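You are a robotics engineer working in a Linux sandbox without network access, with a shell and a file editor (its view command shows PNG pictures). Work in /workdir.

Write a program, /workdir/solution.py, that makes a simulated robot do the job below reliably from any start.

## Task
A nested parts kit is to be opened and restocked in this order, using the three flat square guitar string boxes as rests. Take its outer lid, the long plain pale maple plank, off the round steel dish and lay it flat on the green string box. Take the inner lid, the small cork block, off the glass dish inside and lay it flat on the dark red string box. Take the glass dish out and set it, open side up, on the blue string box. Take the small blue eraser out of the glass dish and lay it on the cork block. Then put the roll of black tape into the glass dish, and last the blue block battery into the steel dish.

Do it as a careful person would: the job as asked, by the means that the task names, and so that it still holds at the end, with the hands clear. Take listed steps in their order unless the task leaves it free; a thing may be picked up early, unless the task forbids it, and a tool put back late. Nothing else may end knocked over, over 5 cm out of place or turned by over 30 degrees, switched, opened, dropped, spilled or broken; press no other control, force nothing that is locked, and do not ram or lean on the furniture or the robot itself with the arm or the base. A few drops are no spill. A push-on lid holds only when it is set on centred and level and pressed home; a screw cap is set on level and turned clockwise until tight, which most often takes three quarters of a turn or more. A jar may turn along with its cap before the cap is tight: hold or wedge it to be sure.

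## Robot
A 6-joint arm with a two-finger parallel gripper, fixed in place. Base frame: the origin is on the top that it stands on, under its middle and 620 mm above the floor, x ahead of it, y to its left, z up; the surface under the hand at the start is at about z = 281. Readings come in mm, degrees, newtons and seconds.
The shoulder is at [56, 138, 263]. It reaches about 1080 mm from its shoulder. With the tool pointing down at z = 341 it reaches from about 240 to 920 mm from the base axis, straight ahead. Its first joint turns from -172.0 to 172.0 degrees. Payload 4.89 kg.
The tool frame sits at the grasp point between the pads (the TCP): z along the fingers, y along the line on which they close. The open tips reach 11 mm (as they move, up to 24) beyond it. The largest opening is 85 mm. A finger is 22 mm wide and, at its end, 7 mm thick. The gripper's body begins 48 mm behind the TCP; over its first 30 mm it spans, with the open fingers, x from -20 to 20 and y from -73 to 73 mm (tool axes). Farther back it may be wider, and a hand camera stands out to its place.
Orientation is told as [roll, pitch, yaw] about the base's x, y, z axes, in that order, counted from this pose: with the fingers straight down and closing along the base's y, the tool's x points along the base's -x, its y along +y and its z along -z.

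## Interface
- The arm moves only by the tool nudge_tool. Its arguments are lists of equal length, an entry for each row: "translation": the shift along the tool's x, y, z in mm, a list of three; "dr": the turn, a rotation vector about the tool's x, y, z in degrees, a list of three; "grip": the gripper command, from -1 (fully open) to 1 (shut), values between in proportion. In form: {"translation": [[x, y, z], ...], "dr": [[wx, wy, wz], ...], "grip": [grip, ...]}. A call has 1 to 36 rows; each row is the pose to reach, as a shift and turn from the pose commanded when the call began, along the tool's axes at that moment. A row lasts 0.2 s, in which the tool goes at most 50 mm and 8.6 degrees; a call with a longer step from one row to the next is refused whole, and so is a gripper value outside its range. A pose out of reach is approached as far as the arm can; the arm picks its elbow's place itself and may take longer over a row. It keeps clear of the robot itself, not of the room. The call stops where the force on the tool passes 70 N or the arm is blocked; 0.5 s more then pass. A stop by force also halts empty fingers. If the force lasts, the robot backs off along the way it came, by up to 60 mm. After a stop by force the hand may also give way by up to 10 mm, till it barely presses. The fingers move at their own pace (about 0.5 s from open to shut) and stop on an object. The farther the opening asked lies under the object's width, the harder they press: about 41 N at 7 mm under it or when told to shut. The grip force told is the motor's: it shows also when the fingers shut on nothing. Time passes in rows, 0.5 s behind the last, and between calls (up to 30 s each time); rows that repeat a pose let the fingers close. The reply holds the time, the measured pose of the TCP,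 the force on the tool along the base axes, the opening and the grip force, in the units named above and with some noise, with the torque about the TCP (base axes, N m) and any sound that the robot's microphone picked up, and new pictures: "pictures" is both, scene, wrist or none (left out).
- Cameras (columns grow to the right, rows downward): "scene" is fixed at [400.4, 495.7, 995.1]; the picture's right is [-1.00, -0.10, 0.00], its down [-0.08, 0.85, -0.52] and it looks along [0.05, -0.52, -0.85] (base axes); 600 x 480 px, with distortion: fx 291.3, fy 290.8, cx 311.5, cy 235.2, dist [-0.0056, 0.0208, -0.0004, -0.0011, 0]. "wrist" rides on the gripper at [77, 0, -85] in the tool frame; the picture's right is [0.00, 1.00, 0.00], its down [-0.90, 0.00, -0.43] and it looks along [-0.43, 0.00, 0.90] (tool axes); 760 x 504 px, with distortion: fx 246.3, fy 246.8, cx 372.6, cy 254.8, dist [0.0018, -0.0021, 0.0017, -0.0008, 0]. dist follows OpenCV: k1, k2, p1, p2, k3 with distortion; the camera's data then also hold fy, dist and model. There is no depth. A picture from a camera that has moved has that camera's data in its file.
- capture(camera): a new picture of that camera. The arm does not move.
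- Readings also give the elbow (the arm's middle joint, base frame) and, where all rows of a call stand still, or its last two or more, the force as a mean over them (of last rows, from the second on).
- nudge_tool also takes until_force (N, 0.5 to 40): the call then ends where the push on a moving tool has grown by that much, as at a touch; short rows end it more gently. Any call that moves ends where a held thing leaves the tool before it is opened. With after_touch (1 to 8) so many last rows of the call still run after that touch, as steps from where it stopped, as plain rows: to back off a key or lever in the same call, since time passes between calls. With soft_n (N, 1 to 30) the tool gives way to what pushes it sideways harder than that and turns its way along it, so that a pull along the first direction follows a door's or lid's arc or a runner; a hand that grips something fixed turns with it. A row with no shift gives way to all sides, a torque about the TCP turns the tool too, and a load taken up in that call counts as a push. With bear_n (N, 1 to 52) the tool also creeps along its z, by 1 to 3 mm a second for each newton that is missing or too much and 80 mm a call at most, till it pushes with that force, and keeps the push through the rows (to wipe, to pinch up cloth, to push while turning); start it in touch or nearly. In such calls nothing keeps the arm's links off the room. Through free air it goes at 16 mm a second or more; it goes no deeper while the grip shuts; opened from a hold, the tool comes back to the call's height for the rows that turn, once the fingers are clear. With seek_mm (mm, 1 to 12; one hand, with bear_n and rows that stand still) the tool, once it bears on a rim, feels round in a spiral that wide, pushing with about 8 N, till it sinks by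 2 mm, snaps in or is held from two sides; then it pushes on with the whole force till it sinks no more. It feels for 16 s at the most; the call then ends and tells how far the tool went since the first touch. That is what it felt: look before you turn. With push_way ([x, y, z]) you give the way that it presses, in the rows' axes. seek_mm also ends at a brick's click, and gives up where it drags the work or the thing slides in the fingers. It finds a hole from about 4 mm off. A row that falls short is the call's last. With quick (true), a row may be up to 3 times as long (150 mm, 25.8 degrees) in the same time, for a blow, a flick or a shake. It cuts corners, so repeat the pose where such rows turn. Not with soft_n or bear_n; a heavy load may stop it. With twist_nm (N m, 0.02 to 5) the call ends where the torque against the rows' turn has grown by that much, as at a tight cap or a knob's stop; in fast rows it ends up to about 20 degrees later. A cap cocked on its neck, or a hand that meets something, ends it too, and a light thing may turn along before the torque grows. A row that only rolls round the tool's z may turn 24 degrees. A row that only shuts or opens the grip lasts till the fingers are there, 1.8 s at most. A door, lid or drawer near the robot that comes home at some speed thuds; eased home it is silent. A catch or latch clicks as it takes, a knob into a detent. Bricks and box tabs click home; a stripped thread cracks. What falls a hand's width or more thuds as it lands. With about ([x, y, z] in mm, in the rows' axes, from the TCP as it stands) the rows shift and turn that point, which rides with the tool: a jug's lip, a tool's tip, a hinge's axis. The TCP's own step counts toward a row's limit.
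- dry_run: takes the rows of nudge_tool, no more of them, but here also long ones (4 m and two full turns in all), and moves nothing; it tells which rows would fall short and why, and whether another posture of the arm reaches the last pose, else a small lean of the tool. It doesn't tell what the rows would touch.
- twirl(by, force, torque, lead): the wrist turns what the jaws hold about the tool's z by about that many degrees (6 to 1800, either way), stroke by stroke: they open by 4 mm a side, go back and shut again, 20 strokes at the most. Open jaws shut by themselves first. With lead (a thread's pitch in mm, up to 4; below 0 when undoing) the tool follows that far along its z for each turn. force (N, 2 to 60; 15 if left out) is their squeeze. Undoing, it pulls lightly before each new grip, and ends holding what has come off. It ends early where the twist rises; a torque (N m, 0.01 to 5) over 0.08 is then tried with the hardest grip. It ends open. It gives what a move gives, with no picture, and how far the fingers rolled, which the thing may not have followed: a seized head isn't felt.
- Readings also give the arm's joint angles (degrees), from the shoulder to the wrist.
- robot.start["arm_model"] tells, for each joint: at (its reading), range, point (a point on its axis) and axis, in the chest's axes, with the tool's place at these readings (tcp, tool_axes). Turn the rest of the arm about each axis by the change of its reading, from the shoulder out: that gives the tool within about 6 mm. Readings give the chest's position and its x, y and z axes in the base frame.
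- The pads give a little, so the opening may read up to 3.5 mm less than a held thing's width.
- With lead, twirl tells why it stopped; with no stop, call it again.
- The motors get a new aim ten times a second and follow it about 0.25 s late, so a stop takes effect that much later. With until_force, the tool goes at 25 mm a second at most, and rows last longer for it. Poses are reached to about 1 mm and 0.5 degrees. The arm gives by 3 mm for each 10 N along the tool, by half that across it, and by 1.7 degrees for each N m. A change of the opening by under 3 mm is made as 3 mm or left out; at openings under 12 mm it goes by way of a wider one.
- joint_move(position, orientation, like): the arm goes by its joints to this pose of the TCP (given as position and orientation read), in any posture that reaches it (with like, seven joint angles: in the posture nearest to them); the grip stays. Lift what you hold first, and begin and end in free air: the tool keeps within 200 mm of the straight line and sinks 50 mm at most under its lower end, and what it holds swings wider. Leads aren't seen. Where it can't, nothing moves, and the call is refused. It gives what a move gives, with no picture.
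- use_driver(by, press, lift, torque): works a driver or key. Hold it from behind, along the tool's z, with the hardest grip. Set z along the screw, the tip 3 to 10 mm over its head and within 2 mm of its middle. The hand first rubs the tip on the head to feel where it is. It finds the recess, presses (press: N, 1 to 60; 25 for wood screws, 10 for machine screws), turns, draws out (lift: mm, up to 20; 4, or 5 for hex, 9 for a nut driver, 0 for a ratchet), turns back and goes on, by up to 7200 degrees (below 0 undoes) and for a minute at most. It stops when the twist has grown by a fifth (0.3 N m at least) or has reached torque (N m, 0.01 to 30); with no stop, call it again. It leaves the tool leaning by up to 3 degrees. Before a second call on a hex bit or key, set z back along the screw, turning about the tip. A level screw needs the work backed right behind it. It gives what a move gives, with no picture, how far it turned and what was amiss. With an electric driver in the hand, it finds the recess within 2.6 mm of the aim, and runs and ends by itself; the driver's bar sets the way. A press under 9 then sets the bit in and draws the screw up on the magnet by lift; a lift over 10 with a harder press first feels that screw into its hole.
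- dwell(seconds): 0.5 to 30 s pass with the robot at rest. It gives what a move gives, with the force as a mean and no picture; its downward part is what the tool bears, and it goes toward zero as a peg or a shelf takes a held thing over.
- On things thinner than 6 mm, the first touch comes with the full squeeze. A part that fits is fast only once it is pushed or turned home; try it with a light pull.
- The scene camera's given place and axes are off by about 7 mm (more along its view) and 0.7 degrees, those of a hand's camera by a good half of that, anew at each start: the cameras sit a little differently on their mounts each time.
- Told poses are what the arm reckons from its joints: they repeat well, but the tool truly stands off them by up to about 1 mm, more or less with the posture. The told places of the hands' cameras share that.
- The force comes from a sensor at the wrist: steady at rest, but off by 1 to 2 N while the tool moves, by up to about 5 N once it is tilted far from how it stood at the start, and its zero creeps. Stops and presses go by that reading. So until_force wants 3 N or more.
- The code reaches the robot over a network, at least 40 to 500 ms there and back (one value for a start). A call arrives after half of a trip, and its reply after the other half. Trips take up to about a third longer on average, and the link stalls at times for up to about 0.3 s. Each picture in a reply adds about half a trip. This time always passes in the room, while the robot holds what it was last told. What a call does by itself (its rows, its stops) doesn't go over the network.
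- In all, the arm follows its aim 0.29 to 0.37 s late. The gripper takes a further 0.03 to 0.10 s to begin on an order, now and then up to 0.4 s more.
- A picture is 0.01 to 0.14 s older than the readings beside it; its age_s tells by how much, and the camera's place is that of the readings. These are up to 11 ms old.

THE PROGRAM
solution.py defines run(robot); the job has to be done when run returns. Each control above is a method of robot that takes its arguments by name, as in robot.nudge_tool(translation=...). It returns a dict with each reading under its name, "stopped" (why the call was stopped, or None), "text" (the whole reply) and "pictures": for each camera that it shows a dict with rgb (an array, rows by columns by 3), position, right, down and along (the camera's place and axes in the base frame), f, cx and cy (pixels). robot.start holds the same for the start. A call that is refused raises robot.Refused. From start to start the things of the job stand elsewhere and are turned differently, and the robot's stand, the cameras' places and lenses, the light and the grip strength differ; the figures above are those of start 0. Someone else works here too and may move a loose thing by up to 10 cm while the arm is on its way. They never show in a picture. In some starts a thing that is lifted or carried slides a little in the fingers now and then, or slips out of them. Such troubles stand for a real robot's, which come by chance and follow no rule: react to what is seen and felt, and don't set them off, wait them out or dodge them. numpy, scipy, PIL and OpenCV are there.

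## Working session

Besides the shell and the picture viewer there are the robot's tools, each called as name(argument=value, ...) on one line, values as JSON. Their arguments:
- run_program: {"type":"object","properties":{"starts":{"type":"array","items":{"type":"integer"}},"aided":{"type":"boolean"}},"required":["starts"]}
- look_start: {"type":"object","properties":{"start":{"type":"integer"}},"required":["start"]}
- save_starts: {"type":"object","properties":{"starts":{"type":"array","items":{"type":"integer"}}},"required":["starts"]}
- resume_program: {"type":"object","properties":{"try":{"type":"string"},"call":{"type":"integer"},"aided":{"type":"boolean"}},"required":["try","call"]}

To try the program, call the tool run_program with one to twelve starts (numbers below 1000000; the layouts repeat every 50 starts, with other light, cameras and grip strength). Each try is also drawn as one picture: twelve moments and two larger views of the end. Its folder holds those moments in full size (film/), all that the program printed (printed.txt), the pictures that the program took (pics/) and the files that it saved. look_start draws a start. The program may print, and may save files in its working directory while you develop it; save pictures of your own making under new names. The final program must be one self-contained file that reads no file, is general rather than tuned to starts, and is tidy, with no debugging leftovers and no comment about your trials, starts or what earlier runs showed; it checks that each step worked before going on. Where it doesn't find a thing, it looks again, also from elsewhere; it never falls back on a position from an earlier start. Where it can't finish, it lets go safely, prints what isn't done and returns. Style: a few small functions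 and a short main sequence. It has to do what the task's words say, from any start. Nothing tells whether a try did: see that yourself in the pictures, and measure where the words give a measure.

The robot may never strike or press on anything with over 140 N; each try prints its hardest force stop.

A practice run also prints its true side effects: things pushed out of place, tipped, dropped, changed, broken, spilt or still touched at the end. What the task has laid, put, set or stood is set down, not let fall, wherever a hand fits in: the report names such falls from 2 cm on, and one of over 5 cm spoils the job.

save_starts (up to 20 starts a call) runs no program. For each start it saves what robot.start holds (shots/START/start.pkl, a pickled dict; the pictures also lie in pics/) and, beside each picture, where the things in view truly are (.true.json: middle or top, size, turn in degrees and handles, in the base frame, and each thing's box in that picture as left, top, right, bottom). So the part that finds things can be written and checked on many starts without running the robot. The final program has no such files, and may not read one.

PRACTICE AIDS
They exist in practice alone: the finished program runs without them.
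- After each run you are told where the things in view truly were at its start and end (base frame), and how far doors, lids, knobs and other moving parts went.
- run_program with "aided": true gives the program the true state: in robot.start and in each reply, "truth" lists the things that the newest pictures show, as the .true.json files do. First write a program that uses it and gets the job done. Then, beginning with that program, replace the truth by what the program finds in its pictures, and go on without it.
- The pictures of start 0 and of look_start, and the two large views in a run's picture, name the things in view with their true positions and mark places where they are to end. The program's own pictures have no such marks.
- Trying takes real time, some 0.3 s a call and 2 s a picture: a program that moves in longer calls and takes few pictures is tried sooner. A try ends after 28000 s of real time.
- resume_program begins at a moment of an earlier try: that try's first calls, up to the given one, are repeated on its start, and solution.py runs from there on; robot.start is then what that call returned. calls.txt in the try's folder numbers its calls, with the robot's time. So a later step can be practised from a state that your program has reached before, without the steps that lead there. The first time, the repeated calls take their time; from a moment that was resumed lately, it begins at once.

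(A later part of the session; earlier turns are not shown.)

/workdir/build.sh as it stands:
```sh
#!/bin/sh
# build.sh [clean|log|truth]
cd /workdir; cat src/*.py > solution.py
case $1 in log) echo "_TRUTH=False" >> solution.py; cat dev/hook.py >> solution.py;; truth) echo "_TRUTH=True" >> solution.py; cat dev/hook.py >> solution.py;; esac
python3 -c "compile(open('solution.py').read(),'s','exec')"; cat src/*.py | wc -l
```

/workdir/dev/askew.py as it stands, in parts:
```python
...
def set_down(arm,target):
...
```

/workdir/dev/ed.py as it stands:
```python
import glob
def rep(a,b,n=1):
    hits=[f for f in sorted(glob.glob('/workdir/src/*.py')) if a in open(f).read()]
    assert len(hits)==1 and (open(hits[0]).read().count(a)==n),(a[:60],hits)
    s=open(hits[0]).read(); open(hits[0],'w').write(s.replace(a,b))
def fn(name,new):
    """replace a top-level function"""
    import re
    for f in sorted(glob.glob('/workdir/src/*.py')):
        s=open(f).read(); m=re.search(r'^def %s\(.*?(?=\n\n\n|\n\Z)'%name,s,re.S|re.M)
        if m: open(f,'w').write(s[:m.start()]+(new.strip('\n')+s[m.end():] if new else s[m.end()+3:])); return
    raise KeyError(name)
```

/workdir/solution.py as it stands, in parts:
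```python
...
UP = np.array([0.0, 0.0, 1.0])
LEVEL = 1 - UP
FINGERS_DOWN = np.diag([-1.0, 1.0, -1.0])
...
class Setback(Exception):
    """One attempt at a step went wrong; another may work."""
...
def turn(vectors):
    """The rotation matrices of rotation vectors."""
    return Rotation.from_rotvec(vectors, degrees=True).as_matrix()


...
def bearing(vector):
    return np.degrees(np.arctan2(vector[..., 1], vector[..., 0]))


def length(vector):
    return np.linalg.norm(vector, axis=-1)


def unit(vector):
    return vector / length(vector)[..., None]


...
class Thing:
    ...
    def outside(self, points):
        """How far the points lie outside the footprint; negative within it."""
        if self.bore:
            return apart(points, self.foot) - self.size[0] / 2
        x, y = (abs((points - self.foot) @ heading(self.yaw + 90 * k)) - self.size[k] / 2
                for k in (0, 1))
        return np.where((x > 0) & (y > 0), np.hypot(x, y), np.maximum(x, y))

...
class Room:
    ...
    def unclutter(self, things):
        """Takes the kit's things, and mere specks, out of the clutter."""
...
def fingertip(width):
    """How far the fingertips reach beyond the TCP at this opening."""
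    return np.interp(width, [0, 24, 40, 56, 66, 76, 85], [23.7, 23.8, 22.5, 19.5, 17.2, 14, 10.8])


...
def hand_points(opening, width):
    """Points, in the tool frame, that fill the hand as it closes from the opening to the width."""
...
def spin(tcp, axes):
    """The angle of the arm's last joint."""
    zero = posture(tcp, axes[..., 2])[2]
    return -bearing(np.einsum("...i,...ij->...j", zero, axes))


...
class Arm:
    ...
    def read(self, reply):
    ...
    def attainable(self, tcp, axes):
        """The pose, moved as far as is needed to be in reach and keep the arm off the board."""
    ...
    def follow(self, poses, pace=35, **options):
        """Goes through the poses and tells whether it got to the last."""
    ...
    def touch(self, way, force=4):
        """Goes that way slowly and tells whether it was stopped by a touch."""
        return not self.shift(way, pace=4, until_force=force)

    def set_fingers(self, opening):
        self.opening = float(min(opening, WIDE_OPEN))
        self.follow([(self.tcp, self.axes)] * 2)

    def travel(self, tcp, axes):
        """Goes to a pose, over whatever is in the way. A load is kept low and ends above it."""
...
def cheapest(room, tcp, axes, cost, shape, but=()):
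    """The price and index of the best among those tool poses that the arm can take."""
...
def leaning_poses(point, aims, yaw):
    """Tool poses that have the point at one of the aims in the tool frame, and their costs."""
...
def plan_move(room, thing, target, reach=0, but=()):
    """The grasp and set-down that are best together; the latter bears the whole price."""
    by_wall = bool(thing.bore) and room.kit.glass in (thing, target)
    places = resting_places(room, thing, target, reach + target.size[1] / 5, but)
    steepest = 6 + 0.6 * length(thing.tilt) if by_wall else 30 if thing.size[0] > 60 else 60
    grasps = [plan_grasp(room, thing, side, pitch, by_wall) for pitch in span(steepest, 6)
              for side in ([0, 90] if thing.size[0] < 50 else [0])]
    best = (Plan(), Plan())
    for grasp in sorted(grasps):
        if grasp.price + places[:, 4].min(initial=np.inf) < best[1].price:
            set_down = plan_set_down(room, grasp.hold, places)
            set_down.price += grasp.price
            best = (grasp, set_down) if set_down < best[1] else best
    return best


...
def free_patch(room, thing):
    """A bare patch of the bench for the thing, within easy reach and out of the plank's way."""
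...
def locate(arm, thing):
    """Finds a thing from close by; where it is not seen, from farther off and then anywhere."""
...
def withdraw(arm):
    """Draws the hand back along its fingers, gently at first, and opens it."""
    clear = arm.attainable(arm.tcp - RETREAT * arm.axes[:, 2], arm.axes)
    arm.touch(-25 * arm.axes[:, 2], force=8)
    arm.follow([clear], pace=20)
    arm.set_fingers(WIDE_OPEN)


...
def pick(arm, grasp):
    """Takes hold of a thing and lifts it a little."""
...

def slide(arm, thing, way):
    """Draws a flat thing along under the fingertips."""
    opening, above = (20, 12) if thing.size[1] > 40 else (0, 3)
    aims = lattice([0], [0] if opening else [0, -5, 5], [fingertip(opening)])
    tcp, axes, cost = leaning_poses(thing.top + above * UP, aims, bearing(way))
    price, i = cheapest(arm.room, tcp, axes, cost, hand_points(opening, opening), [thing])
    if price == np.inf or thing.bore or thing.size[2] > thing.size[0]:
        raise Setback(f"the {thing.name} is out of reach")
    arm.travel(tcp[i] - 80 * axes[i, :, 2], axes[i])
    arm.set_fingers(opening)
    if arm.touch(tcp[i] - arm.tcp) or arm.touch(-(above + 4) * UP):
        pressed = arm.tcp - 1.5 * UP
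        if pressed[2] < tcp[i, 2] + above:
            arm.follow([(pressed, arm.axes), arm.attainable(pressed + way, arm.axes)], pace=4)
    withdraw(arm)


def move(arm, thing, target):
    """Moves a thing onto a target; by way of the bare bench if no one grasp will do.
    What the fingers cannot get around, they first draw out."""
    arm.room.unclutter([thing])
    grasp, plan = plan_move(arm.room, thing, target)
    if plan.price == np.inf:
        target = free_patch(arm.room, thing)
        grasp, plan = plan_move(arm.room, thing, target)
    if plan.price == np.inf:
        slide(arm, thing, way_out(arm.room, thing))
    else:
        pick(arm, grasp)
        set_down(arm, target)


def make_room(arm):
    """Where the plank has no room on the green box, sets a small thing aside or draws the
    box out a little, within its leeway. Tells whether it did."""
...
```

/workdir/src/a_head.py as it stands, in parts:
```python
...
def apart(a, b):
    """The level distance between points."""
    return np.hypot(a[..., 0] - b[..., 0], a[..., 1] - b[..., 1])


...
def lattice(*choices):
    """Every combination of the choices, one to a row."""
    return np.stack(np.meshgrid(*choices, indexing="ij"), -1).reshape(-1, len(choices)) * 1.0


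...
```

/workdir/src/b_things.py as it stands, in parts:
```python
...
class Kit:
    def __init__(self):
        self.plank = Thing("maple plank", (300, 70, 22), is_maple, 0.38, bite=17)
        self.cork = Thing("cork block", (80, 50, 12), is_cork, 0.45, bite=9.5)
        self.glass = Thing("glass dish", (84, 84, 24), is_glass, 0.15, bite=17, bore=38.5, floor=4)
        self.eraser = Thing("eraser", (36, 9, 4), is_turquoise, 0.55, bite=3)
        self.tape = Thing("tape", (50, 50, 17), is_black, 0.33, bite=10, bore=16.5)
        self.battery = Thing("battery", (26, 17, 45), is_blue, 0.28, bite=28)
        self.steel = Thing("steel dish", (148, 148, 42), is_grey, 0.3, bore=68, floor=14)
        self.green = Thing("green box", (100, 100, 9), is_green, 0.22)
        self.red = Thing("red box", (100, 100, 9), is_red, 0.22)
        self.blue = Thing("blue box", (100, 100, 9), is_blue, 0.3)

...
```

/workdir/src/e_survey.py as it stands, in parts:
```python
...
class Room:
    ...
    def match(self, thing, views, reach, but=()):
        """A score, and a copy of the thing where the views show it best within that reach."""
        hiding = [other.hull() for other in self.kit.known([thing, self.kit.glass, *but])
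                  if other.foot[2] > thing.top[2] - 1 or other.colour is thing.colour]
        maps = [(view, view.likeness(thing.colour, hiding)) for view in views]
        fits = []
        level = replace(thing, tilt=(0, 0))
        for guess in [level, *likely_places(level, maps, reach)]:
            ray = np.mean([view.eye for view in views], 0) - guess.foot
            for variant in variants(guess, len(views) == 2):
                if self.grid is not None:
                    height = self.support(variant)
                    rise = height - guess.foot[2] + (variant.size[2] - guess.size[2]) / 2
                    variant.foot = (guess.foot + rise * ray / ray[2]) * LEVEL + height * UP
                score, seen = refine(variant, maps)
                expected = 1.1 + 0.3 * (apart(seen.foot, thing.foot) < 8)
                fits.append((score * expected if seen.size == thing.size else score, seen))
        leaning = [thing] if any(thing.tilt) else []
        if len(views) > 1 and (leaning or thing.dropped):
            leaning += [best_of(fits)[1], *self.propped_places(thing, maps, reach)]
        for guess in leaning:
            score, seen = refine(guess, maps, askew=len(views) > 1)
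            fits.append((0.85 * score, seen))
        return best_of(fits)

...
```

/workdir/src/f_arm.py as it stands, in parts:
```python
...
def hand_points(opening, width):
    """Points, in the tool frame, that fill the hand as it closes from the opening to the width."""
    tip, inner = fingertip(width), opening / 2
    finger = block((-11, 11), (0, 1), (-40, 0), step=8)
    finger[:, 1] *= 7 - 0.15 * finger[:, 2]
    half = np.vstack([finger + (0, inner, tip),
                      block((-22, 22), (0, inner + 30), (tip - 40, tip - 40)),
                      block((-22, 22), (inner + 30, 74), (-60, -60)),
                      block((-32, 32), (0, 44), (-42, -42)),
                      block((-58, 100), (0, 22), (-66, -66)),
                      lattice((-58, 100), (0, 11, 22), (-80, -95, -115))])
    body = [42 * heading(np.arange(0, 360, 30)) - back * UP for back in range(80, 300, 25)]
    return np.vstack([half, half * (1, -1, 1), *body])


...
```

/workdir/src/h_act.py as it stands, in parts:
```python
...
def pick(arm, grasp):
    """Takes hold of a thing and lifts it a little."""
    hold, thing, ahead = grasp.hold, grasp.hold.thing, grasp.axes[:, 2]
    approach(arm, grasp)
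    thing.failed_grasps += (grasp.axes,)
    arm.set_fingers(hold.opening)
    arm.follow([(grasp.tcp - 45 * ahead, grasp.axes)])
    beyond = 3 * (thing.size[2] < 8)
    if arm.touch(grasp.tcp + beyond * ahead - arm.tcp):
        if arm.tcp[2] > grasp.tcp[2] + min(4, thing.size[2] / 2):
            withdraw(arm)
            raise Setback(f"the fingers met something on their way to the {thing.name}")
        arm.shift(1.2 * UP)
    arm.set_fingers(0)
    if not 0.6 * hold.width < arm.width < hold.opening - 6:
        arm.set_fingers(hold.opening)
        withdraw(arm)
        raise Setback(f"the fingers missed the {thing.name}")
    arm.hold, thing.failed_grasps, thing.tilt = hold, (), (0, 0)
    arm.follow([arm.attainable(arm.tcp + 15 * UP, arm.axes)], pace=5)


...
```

```bash
cd /workdir && for s in 0 3; do echo == $s; sed -n '/LAID ASKEW cork/,$p' runs/026_start$s/dev.txt | grep -v -E "nudge (3|8 8) |done|work_at" | cut -c1-165 | head -$([ $s = 0 ] && echo 44 || echo 22); done
```

```text
== 0
[116] LAID ASKEW cork block
[120] spot cork block 2 True 0.45 [595.6 170.  307.2] -167 (80, 50, 12) err [ 5.6  1.  26.2] yaw 0 tilt 41 BAD
[120] plan_move cork block>red box []: 7 [577.9 166.2 325.4] lean 49 spin -10  | 7 [675.  378.8 315. ] lean 12 spin 8 -> [678.4 379.7 289.5] -167 (0.1s)
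[122] spot cork block 1 True 0.51 [589.1 169.  307.2] -168 (80, 50, 12) err [-0.9 -0.  26.2] yaw -1 tilt 41 BAD
[125]    nudge 13 4 [578.2, 166.4, 326.1] [-1.8, -49.0, 14.6] F [0.1, 0.4, 0.7] w 72.5  
[129] spot red box 1 True 1.04 [678.5 379.5 280.5] 57 (100, 100, 9) err [-0.5 -0.5 -0.5] yaw -0 tilt 0
[131]    nudge 14 4 [675.5, 379.2, 317.0] [-0.3, -11.9, 13.9] F [0.9, -0.4, 1.9] w 50.5 stopped in row 8: the force on the tool changed by as much as was asked; the 
[139] spot cork block 2 True 1.12 [676.1 378.5 289.5] 14 (80, 50, 12) err [-0.9 -1.5 -0.5] yaw 1 tilt 0
[139] spot red box 2 True 1.27 [678.1 379.4 280.5] 57 (100, 100, 9) err [-0.9 -0.6 -0.5] yaw -0 tilt 0
[143] spot glass dish 2 True 0.30 [679.2 198.8 294.5] -0 (84, 84, 24) err [-0.8 -1.2 -0.5] yaw 0 tilt 0
[143] plan_move glass dish>blue box []: 20 [659.  163.9 325.2] lean 0 spin 33  | 24 [514.9 446.3 320.2] lean 0 spin -148 -> [514.8 406.  289.5] -0 (0.2s)
[145] spot glass dish 1 True 0.21 [679.2 198.5 294.5] 0 (84, 84, 24) err [-0.8 -1.5 -0.5] yaw 0 tilt 0
[148]    nudge 13 4 [659.3, 163.7, 325.3] [0.1, 0.0, -30.3] F [-0.4, -0.1, 1.5] w 20.0  
[152]    nudge 19 4 [604.6, 99.7, 355.8] [0.1, 0.2, -30.3] F [0.5, -0.8, 2.0] w 4.9 stopped in row 10: the force on the tool changed by as much as was asked; the com
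[156] LAID ASKEW glass dish
[160] spot glass dish 2 True 0.23 [620.7 137.  310. ] -135 (84, 84, 24) err [ 6.7  5.  45. ] yaw 0 tilt 49 BAD
[160] plan_move glass dish>blue box []: 26 [620.9 144.5 359.9] lean 49 spin 51  | 30 [545.5 379.7 319.7] lean 12 spin 162 -> [514.8 406.  289.5] -135 (0.2s)
[162] spot glass dish 1 True 0.19 [619.5 137.8 310. ] -135 (84, 84, 24) err [ 5.5  5.8 45. ] yaw 0 tilt 49 BAD
[165]    nudge 13 4 [620.9, 144.2, 360.3] [48.2, -10.7, -54.8] F [-0.8, -0.7, 0.9] w 20.0  
[169] spot blue box 1 True 1.15 [515.7 405.4 280.5] 29 (100, 100, 9) err [-0.3 -0.6 -0.5] yaw -0 tilt 0
[171]    nudge 15 4 [493.7, 438.9, 322.2] [-0.1, -11.9, 28.9] F [-0.1, -0.1, 1.2] w 4.9 stopped in row 9: the force on the tool changed by as much as was asked; the 
[179] spot glass dish 2 True 0.41 [515.  405.1 289.5] 0 (84, 84, 24) err [-1.  -0.9 -0.5] yaw 0 tilt 0
[179] spot blue box 2 True 1.15 [515.7 405.4 280.5] 29 (100, 100, 9) err [-0.3 -0.6 -0.5] yaw 0 tilt 0
[183] spot eraser 2 True 1.07 [536.5 384.6 293.5] 46 (36, 9, 4) err [-0.5 -0.4 -0.5] yaw -0 tilt 0
[183] plan_move eraser>cork block []: none | none (0.4s)
[183] plan_move eraser>bench []: none | none (0.4s)
[186]    nudge 22 4 [530.0, 390.3, 323.3] [-9.8, -0.1, 44.8] F [0.4, 0.2, 1.4] w 0.0  
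[195] spot eraser 2 True 1.01 [519.5 402.1 293.5] 46 (36, 9, 4) err [-0.5  0.1 -0.5] yaw -0 tilt 0
[195] plan_move eraser>cork block []: 19 [519.5 402.1 318.3] lean 0 spin -17  | 20 [676.1 378.5 326.3] lean 0 spin -10 -> [676.1 378.5 301.5] 31 (0.3s)
[197] spot eraser 1 True 1.31 [520.1 402.  293.5] 47 (36, 9, 4) err [ 0.1  0.  -0.5] yaw 1 tilt 0
[200]    nudge 14 4 [519.7, 402.7, 336.9] [-0.5, 0.0, 45.8] F [0.6, -0.4, 2.5] w 25.2 stopped in row 9: the force on the tool changed by as much as was asked; the co
[203] pick SETBACK the fingers met something on their way to the eraser
[207] spot eraser 2 True 1.36 [519.6 401.8 293.5] 46 (36, 9, 4) err [-0.4 -0.2 -0.5] yaw 0 tilt 0
[207] plan_move eraser>cork block []: 24 [519.6 401.8 318.3] lean 0 spin 162  | 29 [676.1 378.5 326.3] lean 0 spin 35 -> [676.1 378.5 301.5] 166 (0.3s)
[209] spot eraser 1 True 1.29 [519.7 400.9 293.5] 46 (36, 9, 4) err [-0.3 -1.1 -0.5] yaw 0 tilt 0
[212]    nudge 13 4 [519.7, 401.7, 317.6] [0.1, 0.1, -133.4] F [0.5, 0.1, 2.0] w 25.2 stopped in row 13: the force on the tool changed by as much as was asked; the c
[217]    nudge 19 4 [671.2, 405.1, 332.3] [0.1, 0.1, -133.4] F [0.8, 0.1, 2.1] w 16.5 stopped in row 6: the force on the tool changed by as much as was asked; the co
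[221] LAID ASKEW eraser
[225] spot eraser 2 True 1.00 [667.  409.8 301.5] 51 (36, 9, 4) err [-0.  -1.2 -1.5] yaw 2 tilt 20
[225] spot cork block 2 True 1.04 [675.9 379.5 289.5] 14 (80, 50, 12) err [-0.1 -0.5 -0.5] yaw 1 tilt 0
[225] plan_move eraser>cork block []: 1 [667.  409.8 326.3] lean 0 spin -28  | 2 [675.9 379.5 326.3] lean 0 spin -0 -> [675.9 379.5 301.5] 21 (0.1s)
[227] spot eraser 1 True 1.20 [670.7 416.1 289.5] 47 (36, 9, 4) err [  3.7   5.1 -13.5] yaw -2 tilt 20 BAD
[230]    nudge 14 4 [666.9, 410.2, 326.5] [0.2, -0.4, 51.4] F [0.3, 0.3, 2.1] w 25.2 stopped in row 14: the force on the tool changed by as much as was asked; the co
[235] spot cork block 1 True 1.22 [677.3 376.7 289.5] 15 (80, 50, 12) err [-0.7 -0.3 -0.5] yaw 1 tilt 0
== 3
[92] LAID ASKEW cork block
[96] spot cork block 2 True 0.47 [ 313.5 -609.9  309.1] 98 (80, 50, 12) err [-0.5 -3.9 28.1] yaw -6 tilt 36 BAD
[96] plan_move cork block>red box []: 0 [ 323.8 -599.7  327.7] lean 38 spin 11  | 1 [ 459.  -723.2  313. ] lean 0 spin 11 -> [ 459.  -723.2  289.4] 98 (0.1s)
[98] spot cork block 1 True 0.59 [ 313.2 -605.7  309.1] 95 (80, 50, 12) err [-0.8  0.3 28.1] yaw -9 tilt 36 BAD
[101]    nudge 13 4 [323.7, -599.6, 327.1] [-32.8, -21.5, -75.1] F [2.5, 0.4, 2.3] w 72.0  
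[105] spot red box 1 True 1.08 [ 458.  -722.9  280.4] 66 (100, 100, 9) err [ 2.   1.1 -0.6] yaw 0 tilt 0
[107]    nudge 14 4 [458.5, -722.4, 316.4] [-0.3, 0.0, -75.3] F [0.1, -0.2, 0.3] w 50.4 stopped in row 8: the force on the tool changed by as much as was asked; the 
[115] spot cork block 2 True 1.14 [ 458.1 -719.2  289.4] 104 (80, 50, 12) err [ 1.1  0.8 -0.6] yaw -1 tilt 0
[115] spot red box 2 True 1.26 [ 458.  -722.9  280.4] 66 (100, 100, 9) err [ 2.   1.1 -0.6] yaw 0 tilt 0
[119] spot glass dish 2 True 0.34 [ 251.9 -679.4  294.4] 0 (84, 84, 24) err [ 1.9  0.6 -0.6] yaw 0 tilt 0
[119] plan_move glass dish>blue box []: 21 [ 214.1 -665.6  325.1] lean 0 spin 22  | 24 [ 272.  -490.5  320.1] lean 0 spin 9 -> [ 312.2 -490.5  289.4] 90 (0.2s)
[121] spot glass dish 1 True 0.22 [ 251.5 -679.   294.4] 0 (84, 84, 24) err [ 1.5  1.  -0.6] yaw 0 tilt 0
[124]    nudge 13 4 [214.3, -665.5, 325.4] [0.1, 0.2, -110.0] F [0.2, -0.4, 0.5] w 19.2  
[128]    nudge 19 4 [241.6, -742.9, 355.4] [0.1, 0.2, -109.9] F [0.3, -0.6, 0.0] w 4.8 stopped in row 9: the force on the tool changed by as much as was asked; the c
[132] LAID ASKEW glass dish
[136] spot glass dish 2 True 0.23 [ 261.7 -766.9  308.9] -83 (84, 84, 24) err [ 0.7  9.1 41.9] yaw 0 tilt 46 BAD
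[136] plan_move glass dish>blue box []: none | none (0.1s)
[136] plan_move glass dish>bench []: none | none (0.1s)
[136] slide SETBACK the glass dish is out of reach
[140] spot glass dish 2 True 0.23 [ 261.1 -767.1  309.3] -83 (84, 84, 24) err [ 0.1  8.9 42.3] yaw 0 tilt 46 BAD
[140] plan_move glass dish>blue box []: none | none (0.1s)
[140] plan_move glass dish>bench []: none | none (0.1s)
```

```bash
cd /workdir && sed -n '/LAID ASKEW cork/,$p' runs/026_start10/dev.txt | grep -v -E "nudge (3|8 8) |done|work_at" | cut -c1-165 | head -42
```

```text
[92] LAID ASKEW cork block
[96] spot cork block 2 True 0.58 [754.8 208.5 317.4] 1 (80, 50, 12) err [-10.2  -0.5  36.4] yaw -2 tilt 57 BAD
[96] plan_move cork block>red box []: 24 [769.5 207.8 340.9] lean 21 spin 3  | 25 [512.2 303.  317.1] lean 30 spin 4 -> [520.6 305.4 290.7] 16 (0.1s)
[98] spot cork block 1 True 0.61 [753.4 210.1 317.4] 1 (80, 50, 12) err [-11.6   1.1  36.4] yaw -2 tilt 57 BAD
[101]    nudge 14 4 [769.9, 208.0, 340.8] [2.3, 19.9, 1.5] F [1.0, -0.1, -0.9] w 72.4  
[105] spot red box 1 True 1.22 [521.  304.8 281.7] 85 (100, 100, 9) err [ 0.  -0.2  0.7] yaw 0 tilt 0
[107]    nudge 14 4 [512.8, 302.3, 319.8] [0.0, -30.3, 18.1] F [0.7, 0.6, 2.6] w 50.0 stopped in row 8: the force on the tool changed by as much as was asked; the co
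[115] spot cork block 2 True 1.17 [525.6 306.6 290.7] 18 (80, 50, 12) err [-0.4 -0.4  0.7] yaw 0 tilt 0
[115] spot red box 2 True 1.34 [521.  304.8 281.7] 85 (100, 100, 9) err [ 0.  -0.2  0.7] yaw 0 tilt 0
[119] spot glass dish 2 True 0.34 [680.  201.  295.7] -0 (84, 84, 24) err [-1.   0.   0.7] yaw 0 tilt 0
[119] plan_move glass dish>blue box []: 15 [666.2 163.2 326.4] lean 0 spin 23  | 19 [365.2 372.4 321.4] lean 0 spin -145 -> [365.2 332.1 290.7] -0 (0.2s)
[121] spot glass dish 1 False 0.09 [680.  201.  295.7] -0 (84, 84, 24) err [-1.   0.   0.7] yaw 0 tilt 0 BAD
[123] spot glass dish 2 True 0.22 [679.8 201.3 295.7] 0 (84, 84, 24) err [-1.2  0.3  0.7] yaw 0 tilt 0
[127]    nudge 13 4 [665.9, 163.8, 326.6] [-0.3, 0.1, -19.8] F [1.1, 0.3, 0.3] w 19.2  
[131]    nudge 19 4 [746.3, 175.9, 357.1] [-0.3, 0.1, -19.8] F [0.6, 0.1, 0.1] w 4.8 stopped in row 10: the force on the tool changed by as much as was asked; the co
[135] LAID ASKEW glass dish
[139] spot glass dish 2 True 0.20 [767.6 180.8 310. ] -8 (84, 84, 24) err [-8.4  1.8 43. ] yaw 0 tilt 43 BAD
[139] plan_move glass dish>blue box []: 43 [769.5 206.5 353. ] lean 31 spin -32  | 44 [345.7 367.6 320.3] lean 18 spin 15 -> [365.2 332.1 290.7] 22 (0.1s)
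[141] spot glass dish 1 True 0.16 [767.2 180.9 310. ] -8 (84, 84, 24) err [-8.8  1.9 43. ] yaw 0 tilt 43 BAD
[144]    nudge 19 4 [767.5, 198.0, 374.9] [28.8, 12.6, 31.0] F [1.1, -0.3, 0.5] w 19.2 stopped in row 14: the force on the tool changed by as much as was asked; the 
[147] pick SETBACK the fingers met something on their way to the glass dish
[151] spot glass dish 2 False 0.13 [767.2 180.9 310. ] -8 (84, 84, 24) err [-18.8   1.9  41. ] yaw 0 tilt 35 BAD
[155] spot glass dish 2 False 0.12 [767.2 180.9 310. ] -8 (84, 84, 24) err [-18.8   1.9  41. ] yaw 0 tilt 35 BAD
[160] spot glass dish 2 False 0.09 [767.2 180.9 310. ] -8 (84, 84, 24) err [-18.8   1.9  41. ] yaw 0 tilt 35 BAD
[202] spot glass dish 20 False 0.08 [767.2 180.9 310. ] -8 (84, 84, 24) err [-18.8   1.9  41. ] yaw 0 tilt 35 BAD
[206] spot glass dish 2 False 0.14 [767.2 180.9 310. ] -8 (84, 84, 24) err [-18.8   1.9  41. ] yaw 0 tilt 35 BAD
[210] spot glass dish 2 False 0.12 [767.2 180.9 310. ] -8 (84, 84, 24) err [-18.8   1.9  41. ] yaw 0 tilt 35 BAD
[214] spot glass dish 2 False 0.09 [767.2 180.9 310. ] -8 (84, 84, 24) err [-18.8   1.9  41. ] yaw 0 tilt 35 BAD
[256] spot glass dish 20 True 0.15 [779.3 180.8 304.4] -8 (84, 84, 24) err [-6.7  1.8 35.4] yaw 0 tilt 35 BAD
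[260] spot glass dish 2 True 0.23 [779.6 180.1 305.9] -8 (84, 84, 24) err [-6.4  1.1 36.9] yaw 0 tilt 35 BAD
[260] plan_move glass dish>blue box []: 28 [787.3 137.1 331.1] lean 21 spin 6  | 32 [373.4 371.6 320.9] lean 12 spin -143 -> [365.2 332.1 290.7] -8 (0.1s)
[262] spot glass dish 1 True 0.15 [779.  179.3 305.9] -8 (84, 84, 24) err [-7.   0.3 36.9] yaw 0 tilt 35 BAD
[265]    nudge 13 4 [787.5, 137.9, 332.1] [2.9, 20.8, -7.4] F [0.5, -0.3, -0.4] w 19.2  
[269] spot blue box 1 True 1.04 [366.4 330.9 281.7] 60 (100, 100, 9) err [ 0.4 -0.1  0.7] yaw 0 tilt 0
[271]    nudge 15 4 [380.1, 293.1, 325.0] [-0.3, -11.8, 23.5] F [0.0, 0.2, 0.7] w 5.2 stopped in row 9: the force on the tool changed by as much as was asked; the co
[279] spot glass dish 2 True 0.36 [367.2 330.5 290.7] 0 (84, 84, 24) err [ 0.2 -0.5  0.7] yaw 0 tilt 0
[279] spot blue box 2 True 1.16 [366.2 331.  281.7] 60 (100, 100, 9) err [0.2 0.  0.7] yaw 0 tilt 0
[283] spot eraser 2 True 1.07 [392.4 346.8 294.7] 122 (36, 9, 4) err [-0.6  0.8  0.7] yaw -1 tilt 0
[283] plan_move eraser>cork block []: none | none (0.4s)
[283] plan_move eraser>bench []: none | none (0.4s)
[286]    nudge 22 4 [385.5, 342.3, 324.4] [9.6, 2.6, -59.7] F [-0.1, 0.3, 0.6] w 0.0  
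[295] spot eraser 2 True 0.99 [371.6 334.2 294.7] 123 (36, 9, 4) err [-0.4  0.2  0.7] yaw 1 tilt 0
```

```bash
cd /workdir/dev && cat > e23.py <<'EOF'
from ed import *
fn('way_out','')
fn('slide','''
def slide(arm, thing, way):
    """Draws a flat thing along under the fingertips."""
    tcp, axes, cost = leaning_poses(thing.top + 12 * UP, [fingertip(20) * UP], bearing(way))
    price, i = cheapest(arm.room, tcp, axes, cost, hand_points(20, 20), [thing])
    if price == np.inf:
        raise Setback(f"the {thing.name} is out of reach")
    arm.travel(tcp[i] - 80 * axes[i, :, 2], axes[i])
    arm.set_fingers(20)
    if arm.touch(tcp[i] - arm.tcp) or arm.touch(-16 * UP):
        pressed = arm.tcp - 1.5 * UP
        arm.follow([(pressed, arm.axes), arm.attainable(pressed + way, arm.axes)], pace=4)
    withdraw(arm)


def draw_off_wall(arm, thing, dish):
    """Draws a flat thing off a dish's wall: the fingers close, one with its tip on the thing,
    the other outside the opposite wall."""
    locate(arm, dish)
    way = (thing.foot - dish.foot) * LEVEL
    wide = length(way) + dish.size[0] / 2 - 2
    tips = thing.top - (6 + wide / 2) * unit(way)
    either = [turn((bearing(way) + side) * UP) @ FINGERS_DOWN for side in (-90, 90)]
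    arm.travel(tips + 80 * UP, min(either, key=lambda axes: abs(spin(tips, axes))))
    arm.set_fingers(wide)
    if arm.touch(-70 * UP) and arm.tcp[2] - fingertip(wide) < tips[2] + 4:
        tips = arm.tcp - (fingertip(wide) + 1.5) * UP
        for opening in wide - np.arange(0, 25, 4):
            arm.opening = float(opening)
            arm.follow([(tips + fingertip(opening) * UP, arm.axes)])
    withdraw(arm)
    locate(arm, dish)
''')
fn('move','''
def move(arm, thing, target):
    """Moves a thing onto a target; by way of the bare bench if no one grasp will do."""
    room, kit = arm.room, arm.room.kit
    room.unclutter([thing])
    grasp, plan = plan_move(room, thing, target)
    if plan.price == np.inf:
        target = free_patch(room, thing)
        grasp, plan = plan_move(room, thing, target)
    if plan.price < np.inf:
        pick(arm, grasp)
        set_down(arm, target)
    elif thing is kit.eraser and kit.glass.outside(thing.foot) < 0:
        draw_off_wall(arm, thing, kit.glass)
    else:
        raise Setback(f"the {thing.name} is out of reach")
''')
rep("6 + 0.6 * length(thing.tilt)","6 + length(thing.tilt)")
EOF
python3 e23.py; cd .. && ./build.sh log && echo "_ASKEW={'glass dish','eraser','tape','battery'}" >> solution.py && cat dev/askew.py >> solution.py && python3 -c "compile(open('solution.py').read(),'s','exec')"
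```

```text
1321
```

run_program(starts=[0,3], aided=true)

```text
start 0: the program ran to its end; ended at 839 s after 364 calls; force stops 0; side effects: none; picture: runs/027_start0/film.png
truly, at the start (base frame, mm): maple blank middle [680.0, 200.0, 342.0], turned 180.0 degrees; green string box middle [630.0, -80.0, 286.0], turned -71.0 degrees; red string box middle [679.0, 380.0, 286.0], turned 57.0 degrees; glass dish middle [680.0, 200.0, 307.0], turned 180.0 degrees; blue string box middle [516.0, 406.0, 286.0], turned -61.0 degrees; black insulating tape middle [743.0, 39.0, 290.0], turned -18.0 degrees; block battery middle [946.0, 12.0, 305.0], turned 71.0 degrees; steel parts dish middle [680.0, 200.0, 302.0], turned 180.0 degrees; kitchen scale tare button middle [305.0, 86.0, 300.0], slid to -0.0 (shut 0.0, open 2.0); kitchen scale middle [360.0, 0.0, 290.0], turned 180.0 degrees; lab beaker middle [515.0, -70.0, 329.0], turned 180.0 degrees
truly, at the end (base frame, mm): maple blank middle [634.0, -29.0, 301.0], turned 153.0 degrees; green string box middle [630.0, -39.0, 285.0], turned -70.0 degrees; cork sanding block middle [680.0, 380.0, 296.0], turned -165.0 degrees; red string box middle [679.0, 380.0, 286.0], turned 57.0 degrees; glass dish middle [516.0, 366.0, 302.0], turned -144.0 degrees; blue string box middle [516.0, 404.0, 286.0], turned -61.0 degrees; blue fret eraser middle [669.0, 410.0, 299.0], turned 176.0 degrees; black insulating tape middle [743.0, 39.0, 290.0], turned -18.0 degrees; steel parts dish middle [680.0, 200.0, 302.0], turned 180.0 degrees; yellow polishing cloth middle [907.0, 297.0, 283.0], its own corners [[966.0, 387.0, 282.0], [815.0, 358.0, 283.0], [853.0, 210.0, 284.0], [999.0, 237.0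, 283.0]], 97% lying open
truly, parts that move: kitchen scale tare button slides from 0 (shut) to 2 (open) mm: -0 at the start, -0 to -0 on the way, -0 at the end; white jig wire turns from -8 (shut) to 22 (open) degrees: 12 at the start, 12 to 12 on the way, 12 at the end; red pliers handle turns from 0 (shut) to 32 (open) degrees: -0 at the start, -0 to -0 on the way, -0 at the end
Setback: practice: laid askew glass dish.
Setback: the fingers missed the eraser.
Setback: the fingers missed the eraser.
Setback: the fingers missed the eraser.
Setback: the fingers missed the eraser.
Setback: the fingers met something on their way to the eraser.
Setback: the eraser slipped out of the fingers.
Setback: the eraser is out of reach.
Setback: the eraser is out of reach.
Setback: the eraser is out of reach.
Setback: the eraser is out of reach.
Not done: the eraser was not seen to rest on the cork block.
Not done: the tape was not seen to rest on the glass dish.
Not done: the battery was not seen to rest on the steel dish.

start 3: the program ran to its end; ended at 743 s after 331 calls; force stops 0; side effects: glass dish was dropped, not set down; glass dish doesn't lie flat; glass dish was let fall 11 cm into its place; picture: runs/027_start3/film.png
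truly, at the start (base frame, mm): maple blank middle [250.0, -680.0, 342.0], turned 90.0 degrees; green string box middle [89.0, -616.0, 286.0], turned -11.0 degrees; red string box middle [456.0, -724.0, 286.0], turned 66.0 degrees; glass dish middle [250.0, -680.0, 307.0], turned 90.0 degrees; blue string box middle [310.0, -491.0, 286.0], turned -12.0 degrees; black insulating tape middle [207.0, -836.0, 290.0], turned -11.0 degrees; block battery middle [17.0, -848.0, 305.0], turned 17.0 degrees; steel parts dish middle [250.0, -680.0, 302.0], turned 90.0 degrees; kitchen scale tare button middle [136.0, -305.0, 300.0], slid to -0.0 (shut 0.0, open 2.0); kitchen scale middle [50.0, -360.0, 290.0], turned 90.0 degrees; lab beaker middle [-20.0, -515.0, 329.0], turned 90.0 degrees
truly, at the end (base frame, mm): maple blank middle [91.0, -619.0, 301.0], turned 87.0 degrees; green string box middle [89.0, -616.0, 286.0], turned -11.0 degrees; cork sanding block middle [469.0, -718.0, 296.0], turned 125.0 degrees; red string box middle [456.0, -725.0, 286.0], turned 67.0 degrees; glass dish middle [441.0, -796.0, 299.0], turned 74.0 degrees; blue string box middle [335.0, -541.0, 286.0], turned -12.0 degrees; blue fret eraser middle [434.0, -807.0, 291.0], turned 37.0 degrees; black insulating tape middle [207.0, -836.0, 290.0], turned -11.0 degrees; block battery middle [17.0, -848.0, 305.0], turned 17.0 degrees; steel parts dish middle [250.0, -680.0, 302.0], turned 90.0 degrees; yellow polishing cloth middle [347.0, -907.0, 283.0], its own corners [[437.0, -966.0, 282.0], [408.0, -814.0, 282.0], [260.0, -853.0, 284.0], [288.0, -999.0, 283.0]], 97% lying open; spare control knob middle [150.0, -920.0, 288.0], turned 90.0 degrees; spare machine head middle [264.0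, -1030.0, 297.0], turned 30.0 degrees; spare control knob middle [138.0, -960.0, 288.0], turned 90.0 degrees
truly, parts that move: kitchen scale tare button slides from 0 (shut) to 2 (open) mm: -0 at the start, -0 to -0 on the way, -0 at the end; red pliers handle turns from 0 (shut) to 32 (open) degrees: -0 at the start, -0 to -0 on the way, -0 at the end; white jig wire turns from -8 (shut) to 22 (open) degrees: 12 at the start, 12 to 12 on the way, 12 at the end
Setback: practice: laid askew glass dish.
Setback: practice: laid askew eraser.
Setback: the fingers missed the eraser.
Setback: the eraser slipped out of the fingers.
Setback: the fingers met something on their way to the eraser.
Setback: the fingers met something on their way to the eraser.
Setback: the fingers met something on their way to the eraser.
Setback: the fingers met something on their way to the eraser.
Setback: the fingers met something on their way to the eraser.
Setback: the fingers met something on their way to the eraser.
Setback: the fingers met something on their way to the eraser.
Setback: the fingers met something on their way to the eraser.
Setback: the fingers met something on their way to the eraser.
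Setback: the fingers met something on their way to the eraser.
Setback: the fingers met something on their way to the eraser.
Not done: the eraser was not seen to rest on the cork block.
Not done: the tape was not seen to rest on the glass dish.
Not done: the battery was not seen to rest on the steel dish.
```

```bash
cd /workdir && for s in 0 3; do echo == $s; sed -n '/work_at glass dish True/,$p' runs/027_start$s/dev.txt | grep -v -E "nudge 8 8 |done|work_at|>bench .*none|w 8[45]" | sed -e 's/stopped in row/S/; s/(36, 9, 4)//; s/(84, 84, 24)//; s/: the force.*//' | cut -c1-135 | head -$([ $s = 0 ] && echo 52 || echo 34); done
```

```text
== 0
[166] spot eraser 2 True 1.07 [517.5 375.2 293.5] 3  err [-0.5 -0.8 -0.5] yaw -0 tilt 0
[166] plan_move eraser>cork block []: none | none (0.4s)
[170] spot glass dish 2 True 0.38 [516.  404.8 289.5] 0  err [-1.  -1.2 -0.5] yaw 0 tilt 0
[172]    nudge 3  [516.0, 415.7, 377.1] [0.1, -0.2, 2.7] F [0.8, 0.0, 1.7] w 70.5  
[173]    nudge 19 4 [516.2, 416.6, 313.5] [-0.1, -0.2, 2.7] F [1.0, 0.7, 3.6] w 70.5 S 19
[187] spot glass dish 2 True 0.33 [516.  394.8 289.5] 0  err [-1.  -1.2 -0.5] yaw 0 tilt 0
[191] spot eraser 2 True 0.97 [516.9 376.2 293.5] 3 (36, 4, 9) err [-0.1 -0.8 -0.5] yaw 1 tilt 90
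[191] plan_move eraser>cork block []: none | none (2.0s)
[195] spot glass dish 2 True 0.43 [516.2 394.9 289.5] 0  err [-0.8 -1.1 -0.5] yaw 0 tilt 0
[197]    nudge 3  [515.5, 411.0, 382.8] [0.1, -0.2, 2.2] F [0.9, 0.2, 1.7] w 58.9  
[198]    nudge 19 4 [515.6, 411.2, 321.8] [0.0, -0.2, 2.2] F [1.1, -0.4, 2.7] w 58.9 S 18
[212] spot glass dish 2 True 0.31 [516.6 384.9 289.5] 0  err [-0.4 -1.1 -0.5] yaw 0 tilt 0
[216] spot eraser 2 True 0.99 [517.2 373.6 293.5] 2 (36, 4, 9) err [-0.8  0.6 -0.5] yaw 0 tilt 180
[216] plan_move eraser>cork block []: 29 [517.2 373.6 323.2] lean 0 spin 24  | 30 [679.2 378.4 331.2] lean 0 spin 3 -> [679.2 378.4 301
[218] spot eraser 1 True 0.73 [516.3 371.9 293.5] 10 (36, 4, 9) err [-1.7 -1.1 -0.5] yaw 8 tilt 180
[219]    nudge 3  [516.6, 373.2, 419.8] [0.0, 0.1, 2.3] F [1.1, -0.1, 0.9] w 20.0  
[220]    nudge 3  [517.6, 373.3, 368.6] [0.0, 0.1, 2.3] F [0.6, -0.4, 0.8] w 20.0  
[221]    nudge 13 4 [517.3, 373.9, 323.2] [0.0, 0.2, 2.3] F [0.8, 0.1, 1.5] w 20.0  
[222]    nudge 3  [517.2, 373.9, 323.3] [0.0, 0.1, 2.3] F [0.6, 0.2, 1.4] w 0.0  
[223]    nudge 3  [517.2, 373.9, 323.3] [0.0, 0.1, 2.3] F [0.8, 0.0, 1.6] w 20.0  
[226] pick SETBACK the fingers missed the eraser
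[230] spot eraser 2 True 0.99 [517.  373.6 293.5] 2 (36, 4, 9) err [-1.   0.6 -0.5] yaw 0 tilt 180
[230] plan_move eraser>cork block []: 33 [517.  373.6 323.2] lean 0 spin -156  | 38 [679.2 378.4 331.2] lean 0 spin -116 -> [679.2 378.
[232] spot eraser 1 True 0.68 [518.  372.9 293.5] -8 (36, 4, 9) err [-0.  -0.1 -0.5] yaw -10 tilt 180
[233]    nudge 3  [516.8, 373.6, 419.8] [0.0, 0.0, -177.7] F [0.3, 0.0, 0.4] w 20.3  
[234]    nudge 3  [517.1, 373.6, 368.1] [0.0, 0.0, -177.7] F [0.1, 0.4, 1.2] w 20.3  
[235]    nudge 13 4 [516.9, 373.3, 323.2] [0.0, 0.0, -177.7] F [0.6, 1.1, 0.5] w 20.3  
[236]    nudge 3  [516.9, 373.3, 323.3] [0.0, 0.0, -177.7] F [0.8, 1.0, 0.4] w 0.0  
[237]    nudge 3  [516.9, 373.3, 323.3] [0.0, 0.0, -177.7] F [0.9, 1.2, 0.5] w 20.0  
[240] pick SETBACK the fingers missed the eraser
[244] spot eraser 2 True 0.99 [516.8 370.8 293.5] 2 (36, 4, 9) err [-1.2 -2.2 -0.5] yaw 0 tilt 180
[244] plan_move eraser>cork block []: 67 [519.1 370.9 323.1] lean 6 spin 22  | 67 [681.5 378.5 331.1] lean 6 spin 18 -> [679.2 378.4 30
[246] spot eraser 1 True 0.70 [516.4 372.8 293.5] -8 (36, 4, 9) err [-1.6 -0.2 -0.5] yaw -10 tilt 180
[247]    nudge 3  [529.3, 371.4, 418.1] [-0.2, 6.2, 2.4] F [1.1, 0.8, 0.6] w 19.7  
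[248]    nudge 3  [524.1, 371.0, 368.2] [-0.2, 6.2, 2.4] F [0.6, -0.7, 1.8] w 19.7  
[249]    nudge 13 4 [519.3, 371.6, 323.3] [-0.2, 6.2, 2.4] F [0.6, -0.1, 1.5] w 19.7  
[250]    nudge 3  [519.3, 371.6, 323.3] [-0.2, 6.2, 2.4] F [0.7, -0.1, 1.5] w 0.0  
[251]    nudge 3  [519.3, 371.6, 323.3] [-0.2, 6.2, 2.4] F [0.8, -0.3, 1.6] w 20.0  
[254] pick SETBACK the fingers missed the eraser
[258] spot eraser 2 True 0.98 [517.1 373.5 293.5] 2 (36, 4, 9) err [-0.9  0.5 -0.5] yaw -0 tilt 180
[258] plan_move eraser>cork block []: 54 [507.9 375.5 323.6] lean 25 spin 28  | 55 [670.5 375.7 331.7] lean 24 spin 4 -> [679.2 378.4 3
[260] spot eraser 1 True 0.80 [516.5 372.9 293.5] 10 (36, 4, 9) err [-1.5 -0.1 -0.5] yaw 8 tilt 180
[261]    nudge 3  [469.1, 383.1, 410.3] [-6.5, -23.9, 4.5] F [0.8, 0.6, 0.9] w 20.0  
[262]    nudge 3  [488.7, 379.0, 364.8] [-6.5, -23.9, 4.4] F [-0.4, 0.5, 0.5] w 20.0  
[263]    nudge 13 4 [508.3, 375.5, 323.7] [-6.5, -23.9, 4.5] F [-0.2, 0.3, 0.8] w 20.0  
[264]    nudge 3  [508.2, 375.6, 323.7] [-7.0, -23.9, 4.7] F [0.2, 0.6, 1.0] w 0.0  
[265]    nudge 3  [508.2, 375.6, 323.7] [-7.0, -24.0, 4.7] F [0.1, 0.6, 0.8] w 20.0  
[268] pick SETBACK the fingers missed the eraser
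[272] spot eraser 2 True 0.98 [517.3 366.3 293.5] -6  err [ 0.3 -0.7 -0.5] yaw -1 tilt 180
[272] plan_move eraser>cork block []: none | none (0.5s)
[276] spot glass dish 2 True 0.39 [516.3 383.6 289.5] 0  err [-0.7 -0.4 -0.5] yaw 0 tilt 0
[278]    nudge 3  [516.4, 401.1, 377.8] [0.1, -0.1, 2.8] F [1.1, -0.5, 1.5] w 57.1  
== 3
[142] spot eraser 2 True 1.05 [ 324.3 -475.7  293.3] 53  err [ 2.3  0.3 -0.7] yaw -0 tilt 0
[142] plan_move eraser>cork block []: 30 [ 324.3 -475.7  317.1] lean 0 spin -38  | 33 [ 459.2 -724.4  325.1] lean 0 spin -18 -> [ 459.2
[144] spot eraser 1 True 1.34 [ 324.4 -476.2  293.3] 53  err [ 2.4 -0.2 -0.7] yaw -0 tilt 0
[145]    nudge 3  [324.5, -476.2, 413.6] [0.0, 0.2, -36.9] F [0.4, -0.4, -0.2] w 58.3  
[146]    nudge 3  [324.7, -475.6, 362.4] [0.0, 0.2, -37.4] F [-0.3, -0.1, -0.1] w 58.3  
[147]    nudge 14 4 [324.4, -475.9, 313.8] [0.0, 0.1, -37.4] F [-0.1, 0.2, 0.5] w 58.3  
[148]    nudge 3  [324.3, -475.9, 316.5] [-0.4, -0.1, -37.4] F [0.8, -0.5, 5.2] w 39.1  
[151]    nudge 19 4 [458.1, -751.8, 329.8] [0.1, 0.0, -37.5] F [0.1, 0.0, 1.2] w 38.9 S 7
[152]    nudge 3  [458.2, -751.7, 328.7] [0.1, 0.0, -37.5] F [0.2, 0.1, 0.5] w 50.9  
[155] LAID ASKEW eraser
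[159] spot eraser 2 True 0.81 [ 445.9 -760.4  309.1] -126  err [2.9 1.6 8.1] yaw -3 tilt 25 BAD
[159] spot cork block 2 True 1.06 [ 459.6 -724.1  289.3] 105 (80, 50, 12) err [ 1.6  0.9 -0.7] yaw -0 tilt 0
[159] plan_move eraser>cork block []: 5 [ 432.3 -764.4  330.7] lean 33 spin 44  | 7 [ 459.2 -721.8  327.1] lean 6 spin 11 -> [ 459.6 -7
[161] spot eraser 1 True 1.31 [ 447.8 -761.7  301.3] 48  err [4.8 0.3 0.3] yaw -9 tilt 25 BAD
[162]    nudge 3  [381.2, -772.2, 411.3] [21.2, 25.3, -122.1] F [-2.5, 0.0, -0.5] w 25.2  
[163]    nudge 3  [409.0, -771.3, 369.1] [21.1, 25.5, -122.6] F [-2.1, -0.1, -0.4] w 25.2  
[164]    nudge 14 4 [432.7, -763.9, 331.0] [21.1, 25.5, -122.6] F [-2.9, -0.3, 0.7] w 24.7 S 14
[166]    nudge 3  [432.4, -764.2, 332.1] [21.1, 25.4, -122.6] F [-2.8, -0.1, -0.6] w 0.0  
[167]    nudge 3  [432.4, -764.2, 332.0] [21.1, 25.4, -122.6] F [-2.8, 0.0, -0.6] w 24.7  
[170] pick SETBACK the fingers missed the eraser
[174] spot eraser 2 True 0.98 [ 448.8 -763.6  301.3] 54  err [1.8 0.4 1.3] yaw -1 tilt 24
[174] spot cork block 2 True 1.16 [ 461.6 -724.4  289.3] 106 (80, 50, 12) err [ 1.6 -0.4 -0.7] yaw 0 tilt 0
[174] plan_move eraser>cork block []: 8 [ 445.2 -760.9  326.9] lean 12 spin -37  | 9 [ 459.8 -720.2  326.9] lean 12 spin -4 -> [ 461.6 
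[176] spot eraser 1 True 1.20 [ 452.1 -765.9  301.3] 39  err [ 5.1 -1.9  1.3] yaw -16 tilt 24 BAD
[177]    nudge 3  [429.2, -748.7, 420.7] [0.1, -12.2, -36.6] F [-1.3, 0.1, 0.6] w 58.3  
[178]    nudge 3  [437.5, -754.9, 370.3] [-0.1, -11.7, -36.1] F [-1.0, 0.6, 0.5] w 58.3  
[179]    nudge 13 4 [445.5, -762.2, 324.5] [-0.1, -11.7, -36.1] F [-1.1, 0.7, 0.9] w 58.3  
[180]    nudge 3  [445.1, -762.4, 331.4] [-1.3, -12.0, -35.9] F [-1.5, 1.4, 9.1] w 29.5  
[182] set_down SETBACK the eraser slipped out of the fingers
[189] spot eraser 2 True 0.84 [ 437.5 -799.4  292.9] 32  err [2.5 0.6 5.9] yaw -0 tilt 17 BAD
[193] spot eraser 2 True 1.10 [ 437.2 -801.5  280.3] 30  err [ 2.2 -1.5 -6.7] yaw -2 tilt 17 BAD
[193] plan_move eraser>cork block []: 37 [ 440.3 -797.9  306.8] lean 12 spin 59  | 39 [ 460.4 -719.8  327.8] lean 12 spin 5 -> [ 461.6 
[195] spot eraser 1 True 1.06 [ 433.3 -806.5  280.3] 25  err [-1.7 -6.5 -6.7] yaw -7 tilt 17 BAD
[196]    nudge 3  [441.5, -761.6, 399.5] [0.0, -11.9, -130.1] F [0.2, -0.3, 0.8] w 28.3  
```

```bash
cd /workdir/dev && cat > e24.py <<'EOF'
from ed import *
rep('''    half = np.vstack([finger + (0, inner, tip),
''','''    half = np.vstack([finger + (0, inner, tip),
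                      lattice((-11, 0, 11), np.arange(width / 2 + 3, inner, 4), [tip]),
''')
rep("is_turquoise, 0.55, bite=3)","is_turquoise, 0.55, bite=7)")
rep("beyond = 3 * (thing.size[2] < 8)","beyond = 3 * (thing.size[2] < 10)")
rep('''                expected = 1.1 + 0.3 * (apart(seen.foot, thing.foot) < 8)
                fits.append((score * expected if seen.size == thing.size else score, seen))
''','''                if seen.size == thing.size and not (thing.dropped or thing.failed_grasps):
                    score *= 1.1 + 0.3 * (apart(seen.foot, thing.foot) < 8)
                fits.append((score, seen))
''')
EOF
python3 e24.py; grep -n "failed_grasps" ../src/*.py
```

```text
../src/b_things.py:62:    failed_grasps: tuple = ()
../src/e_survey.py:187:                if seen.size == thing.size and not (thing.dropped or thing.failed_grasps):
../src/g_plan.py:81:    for failed in thing.failed_grasps:
../src/h_act.py:149:    thing.failed_grasps += (grasp.axes,)
../src/h_act.py:163:    arm.hold, thing.failed_grasps, thing.tilt = hold, (), (0, 0)
```

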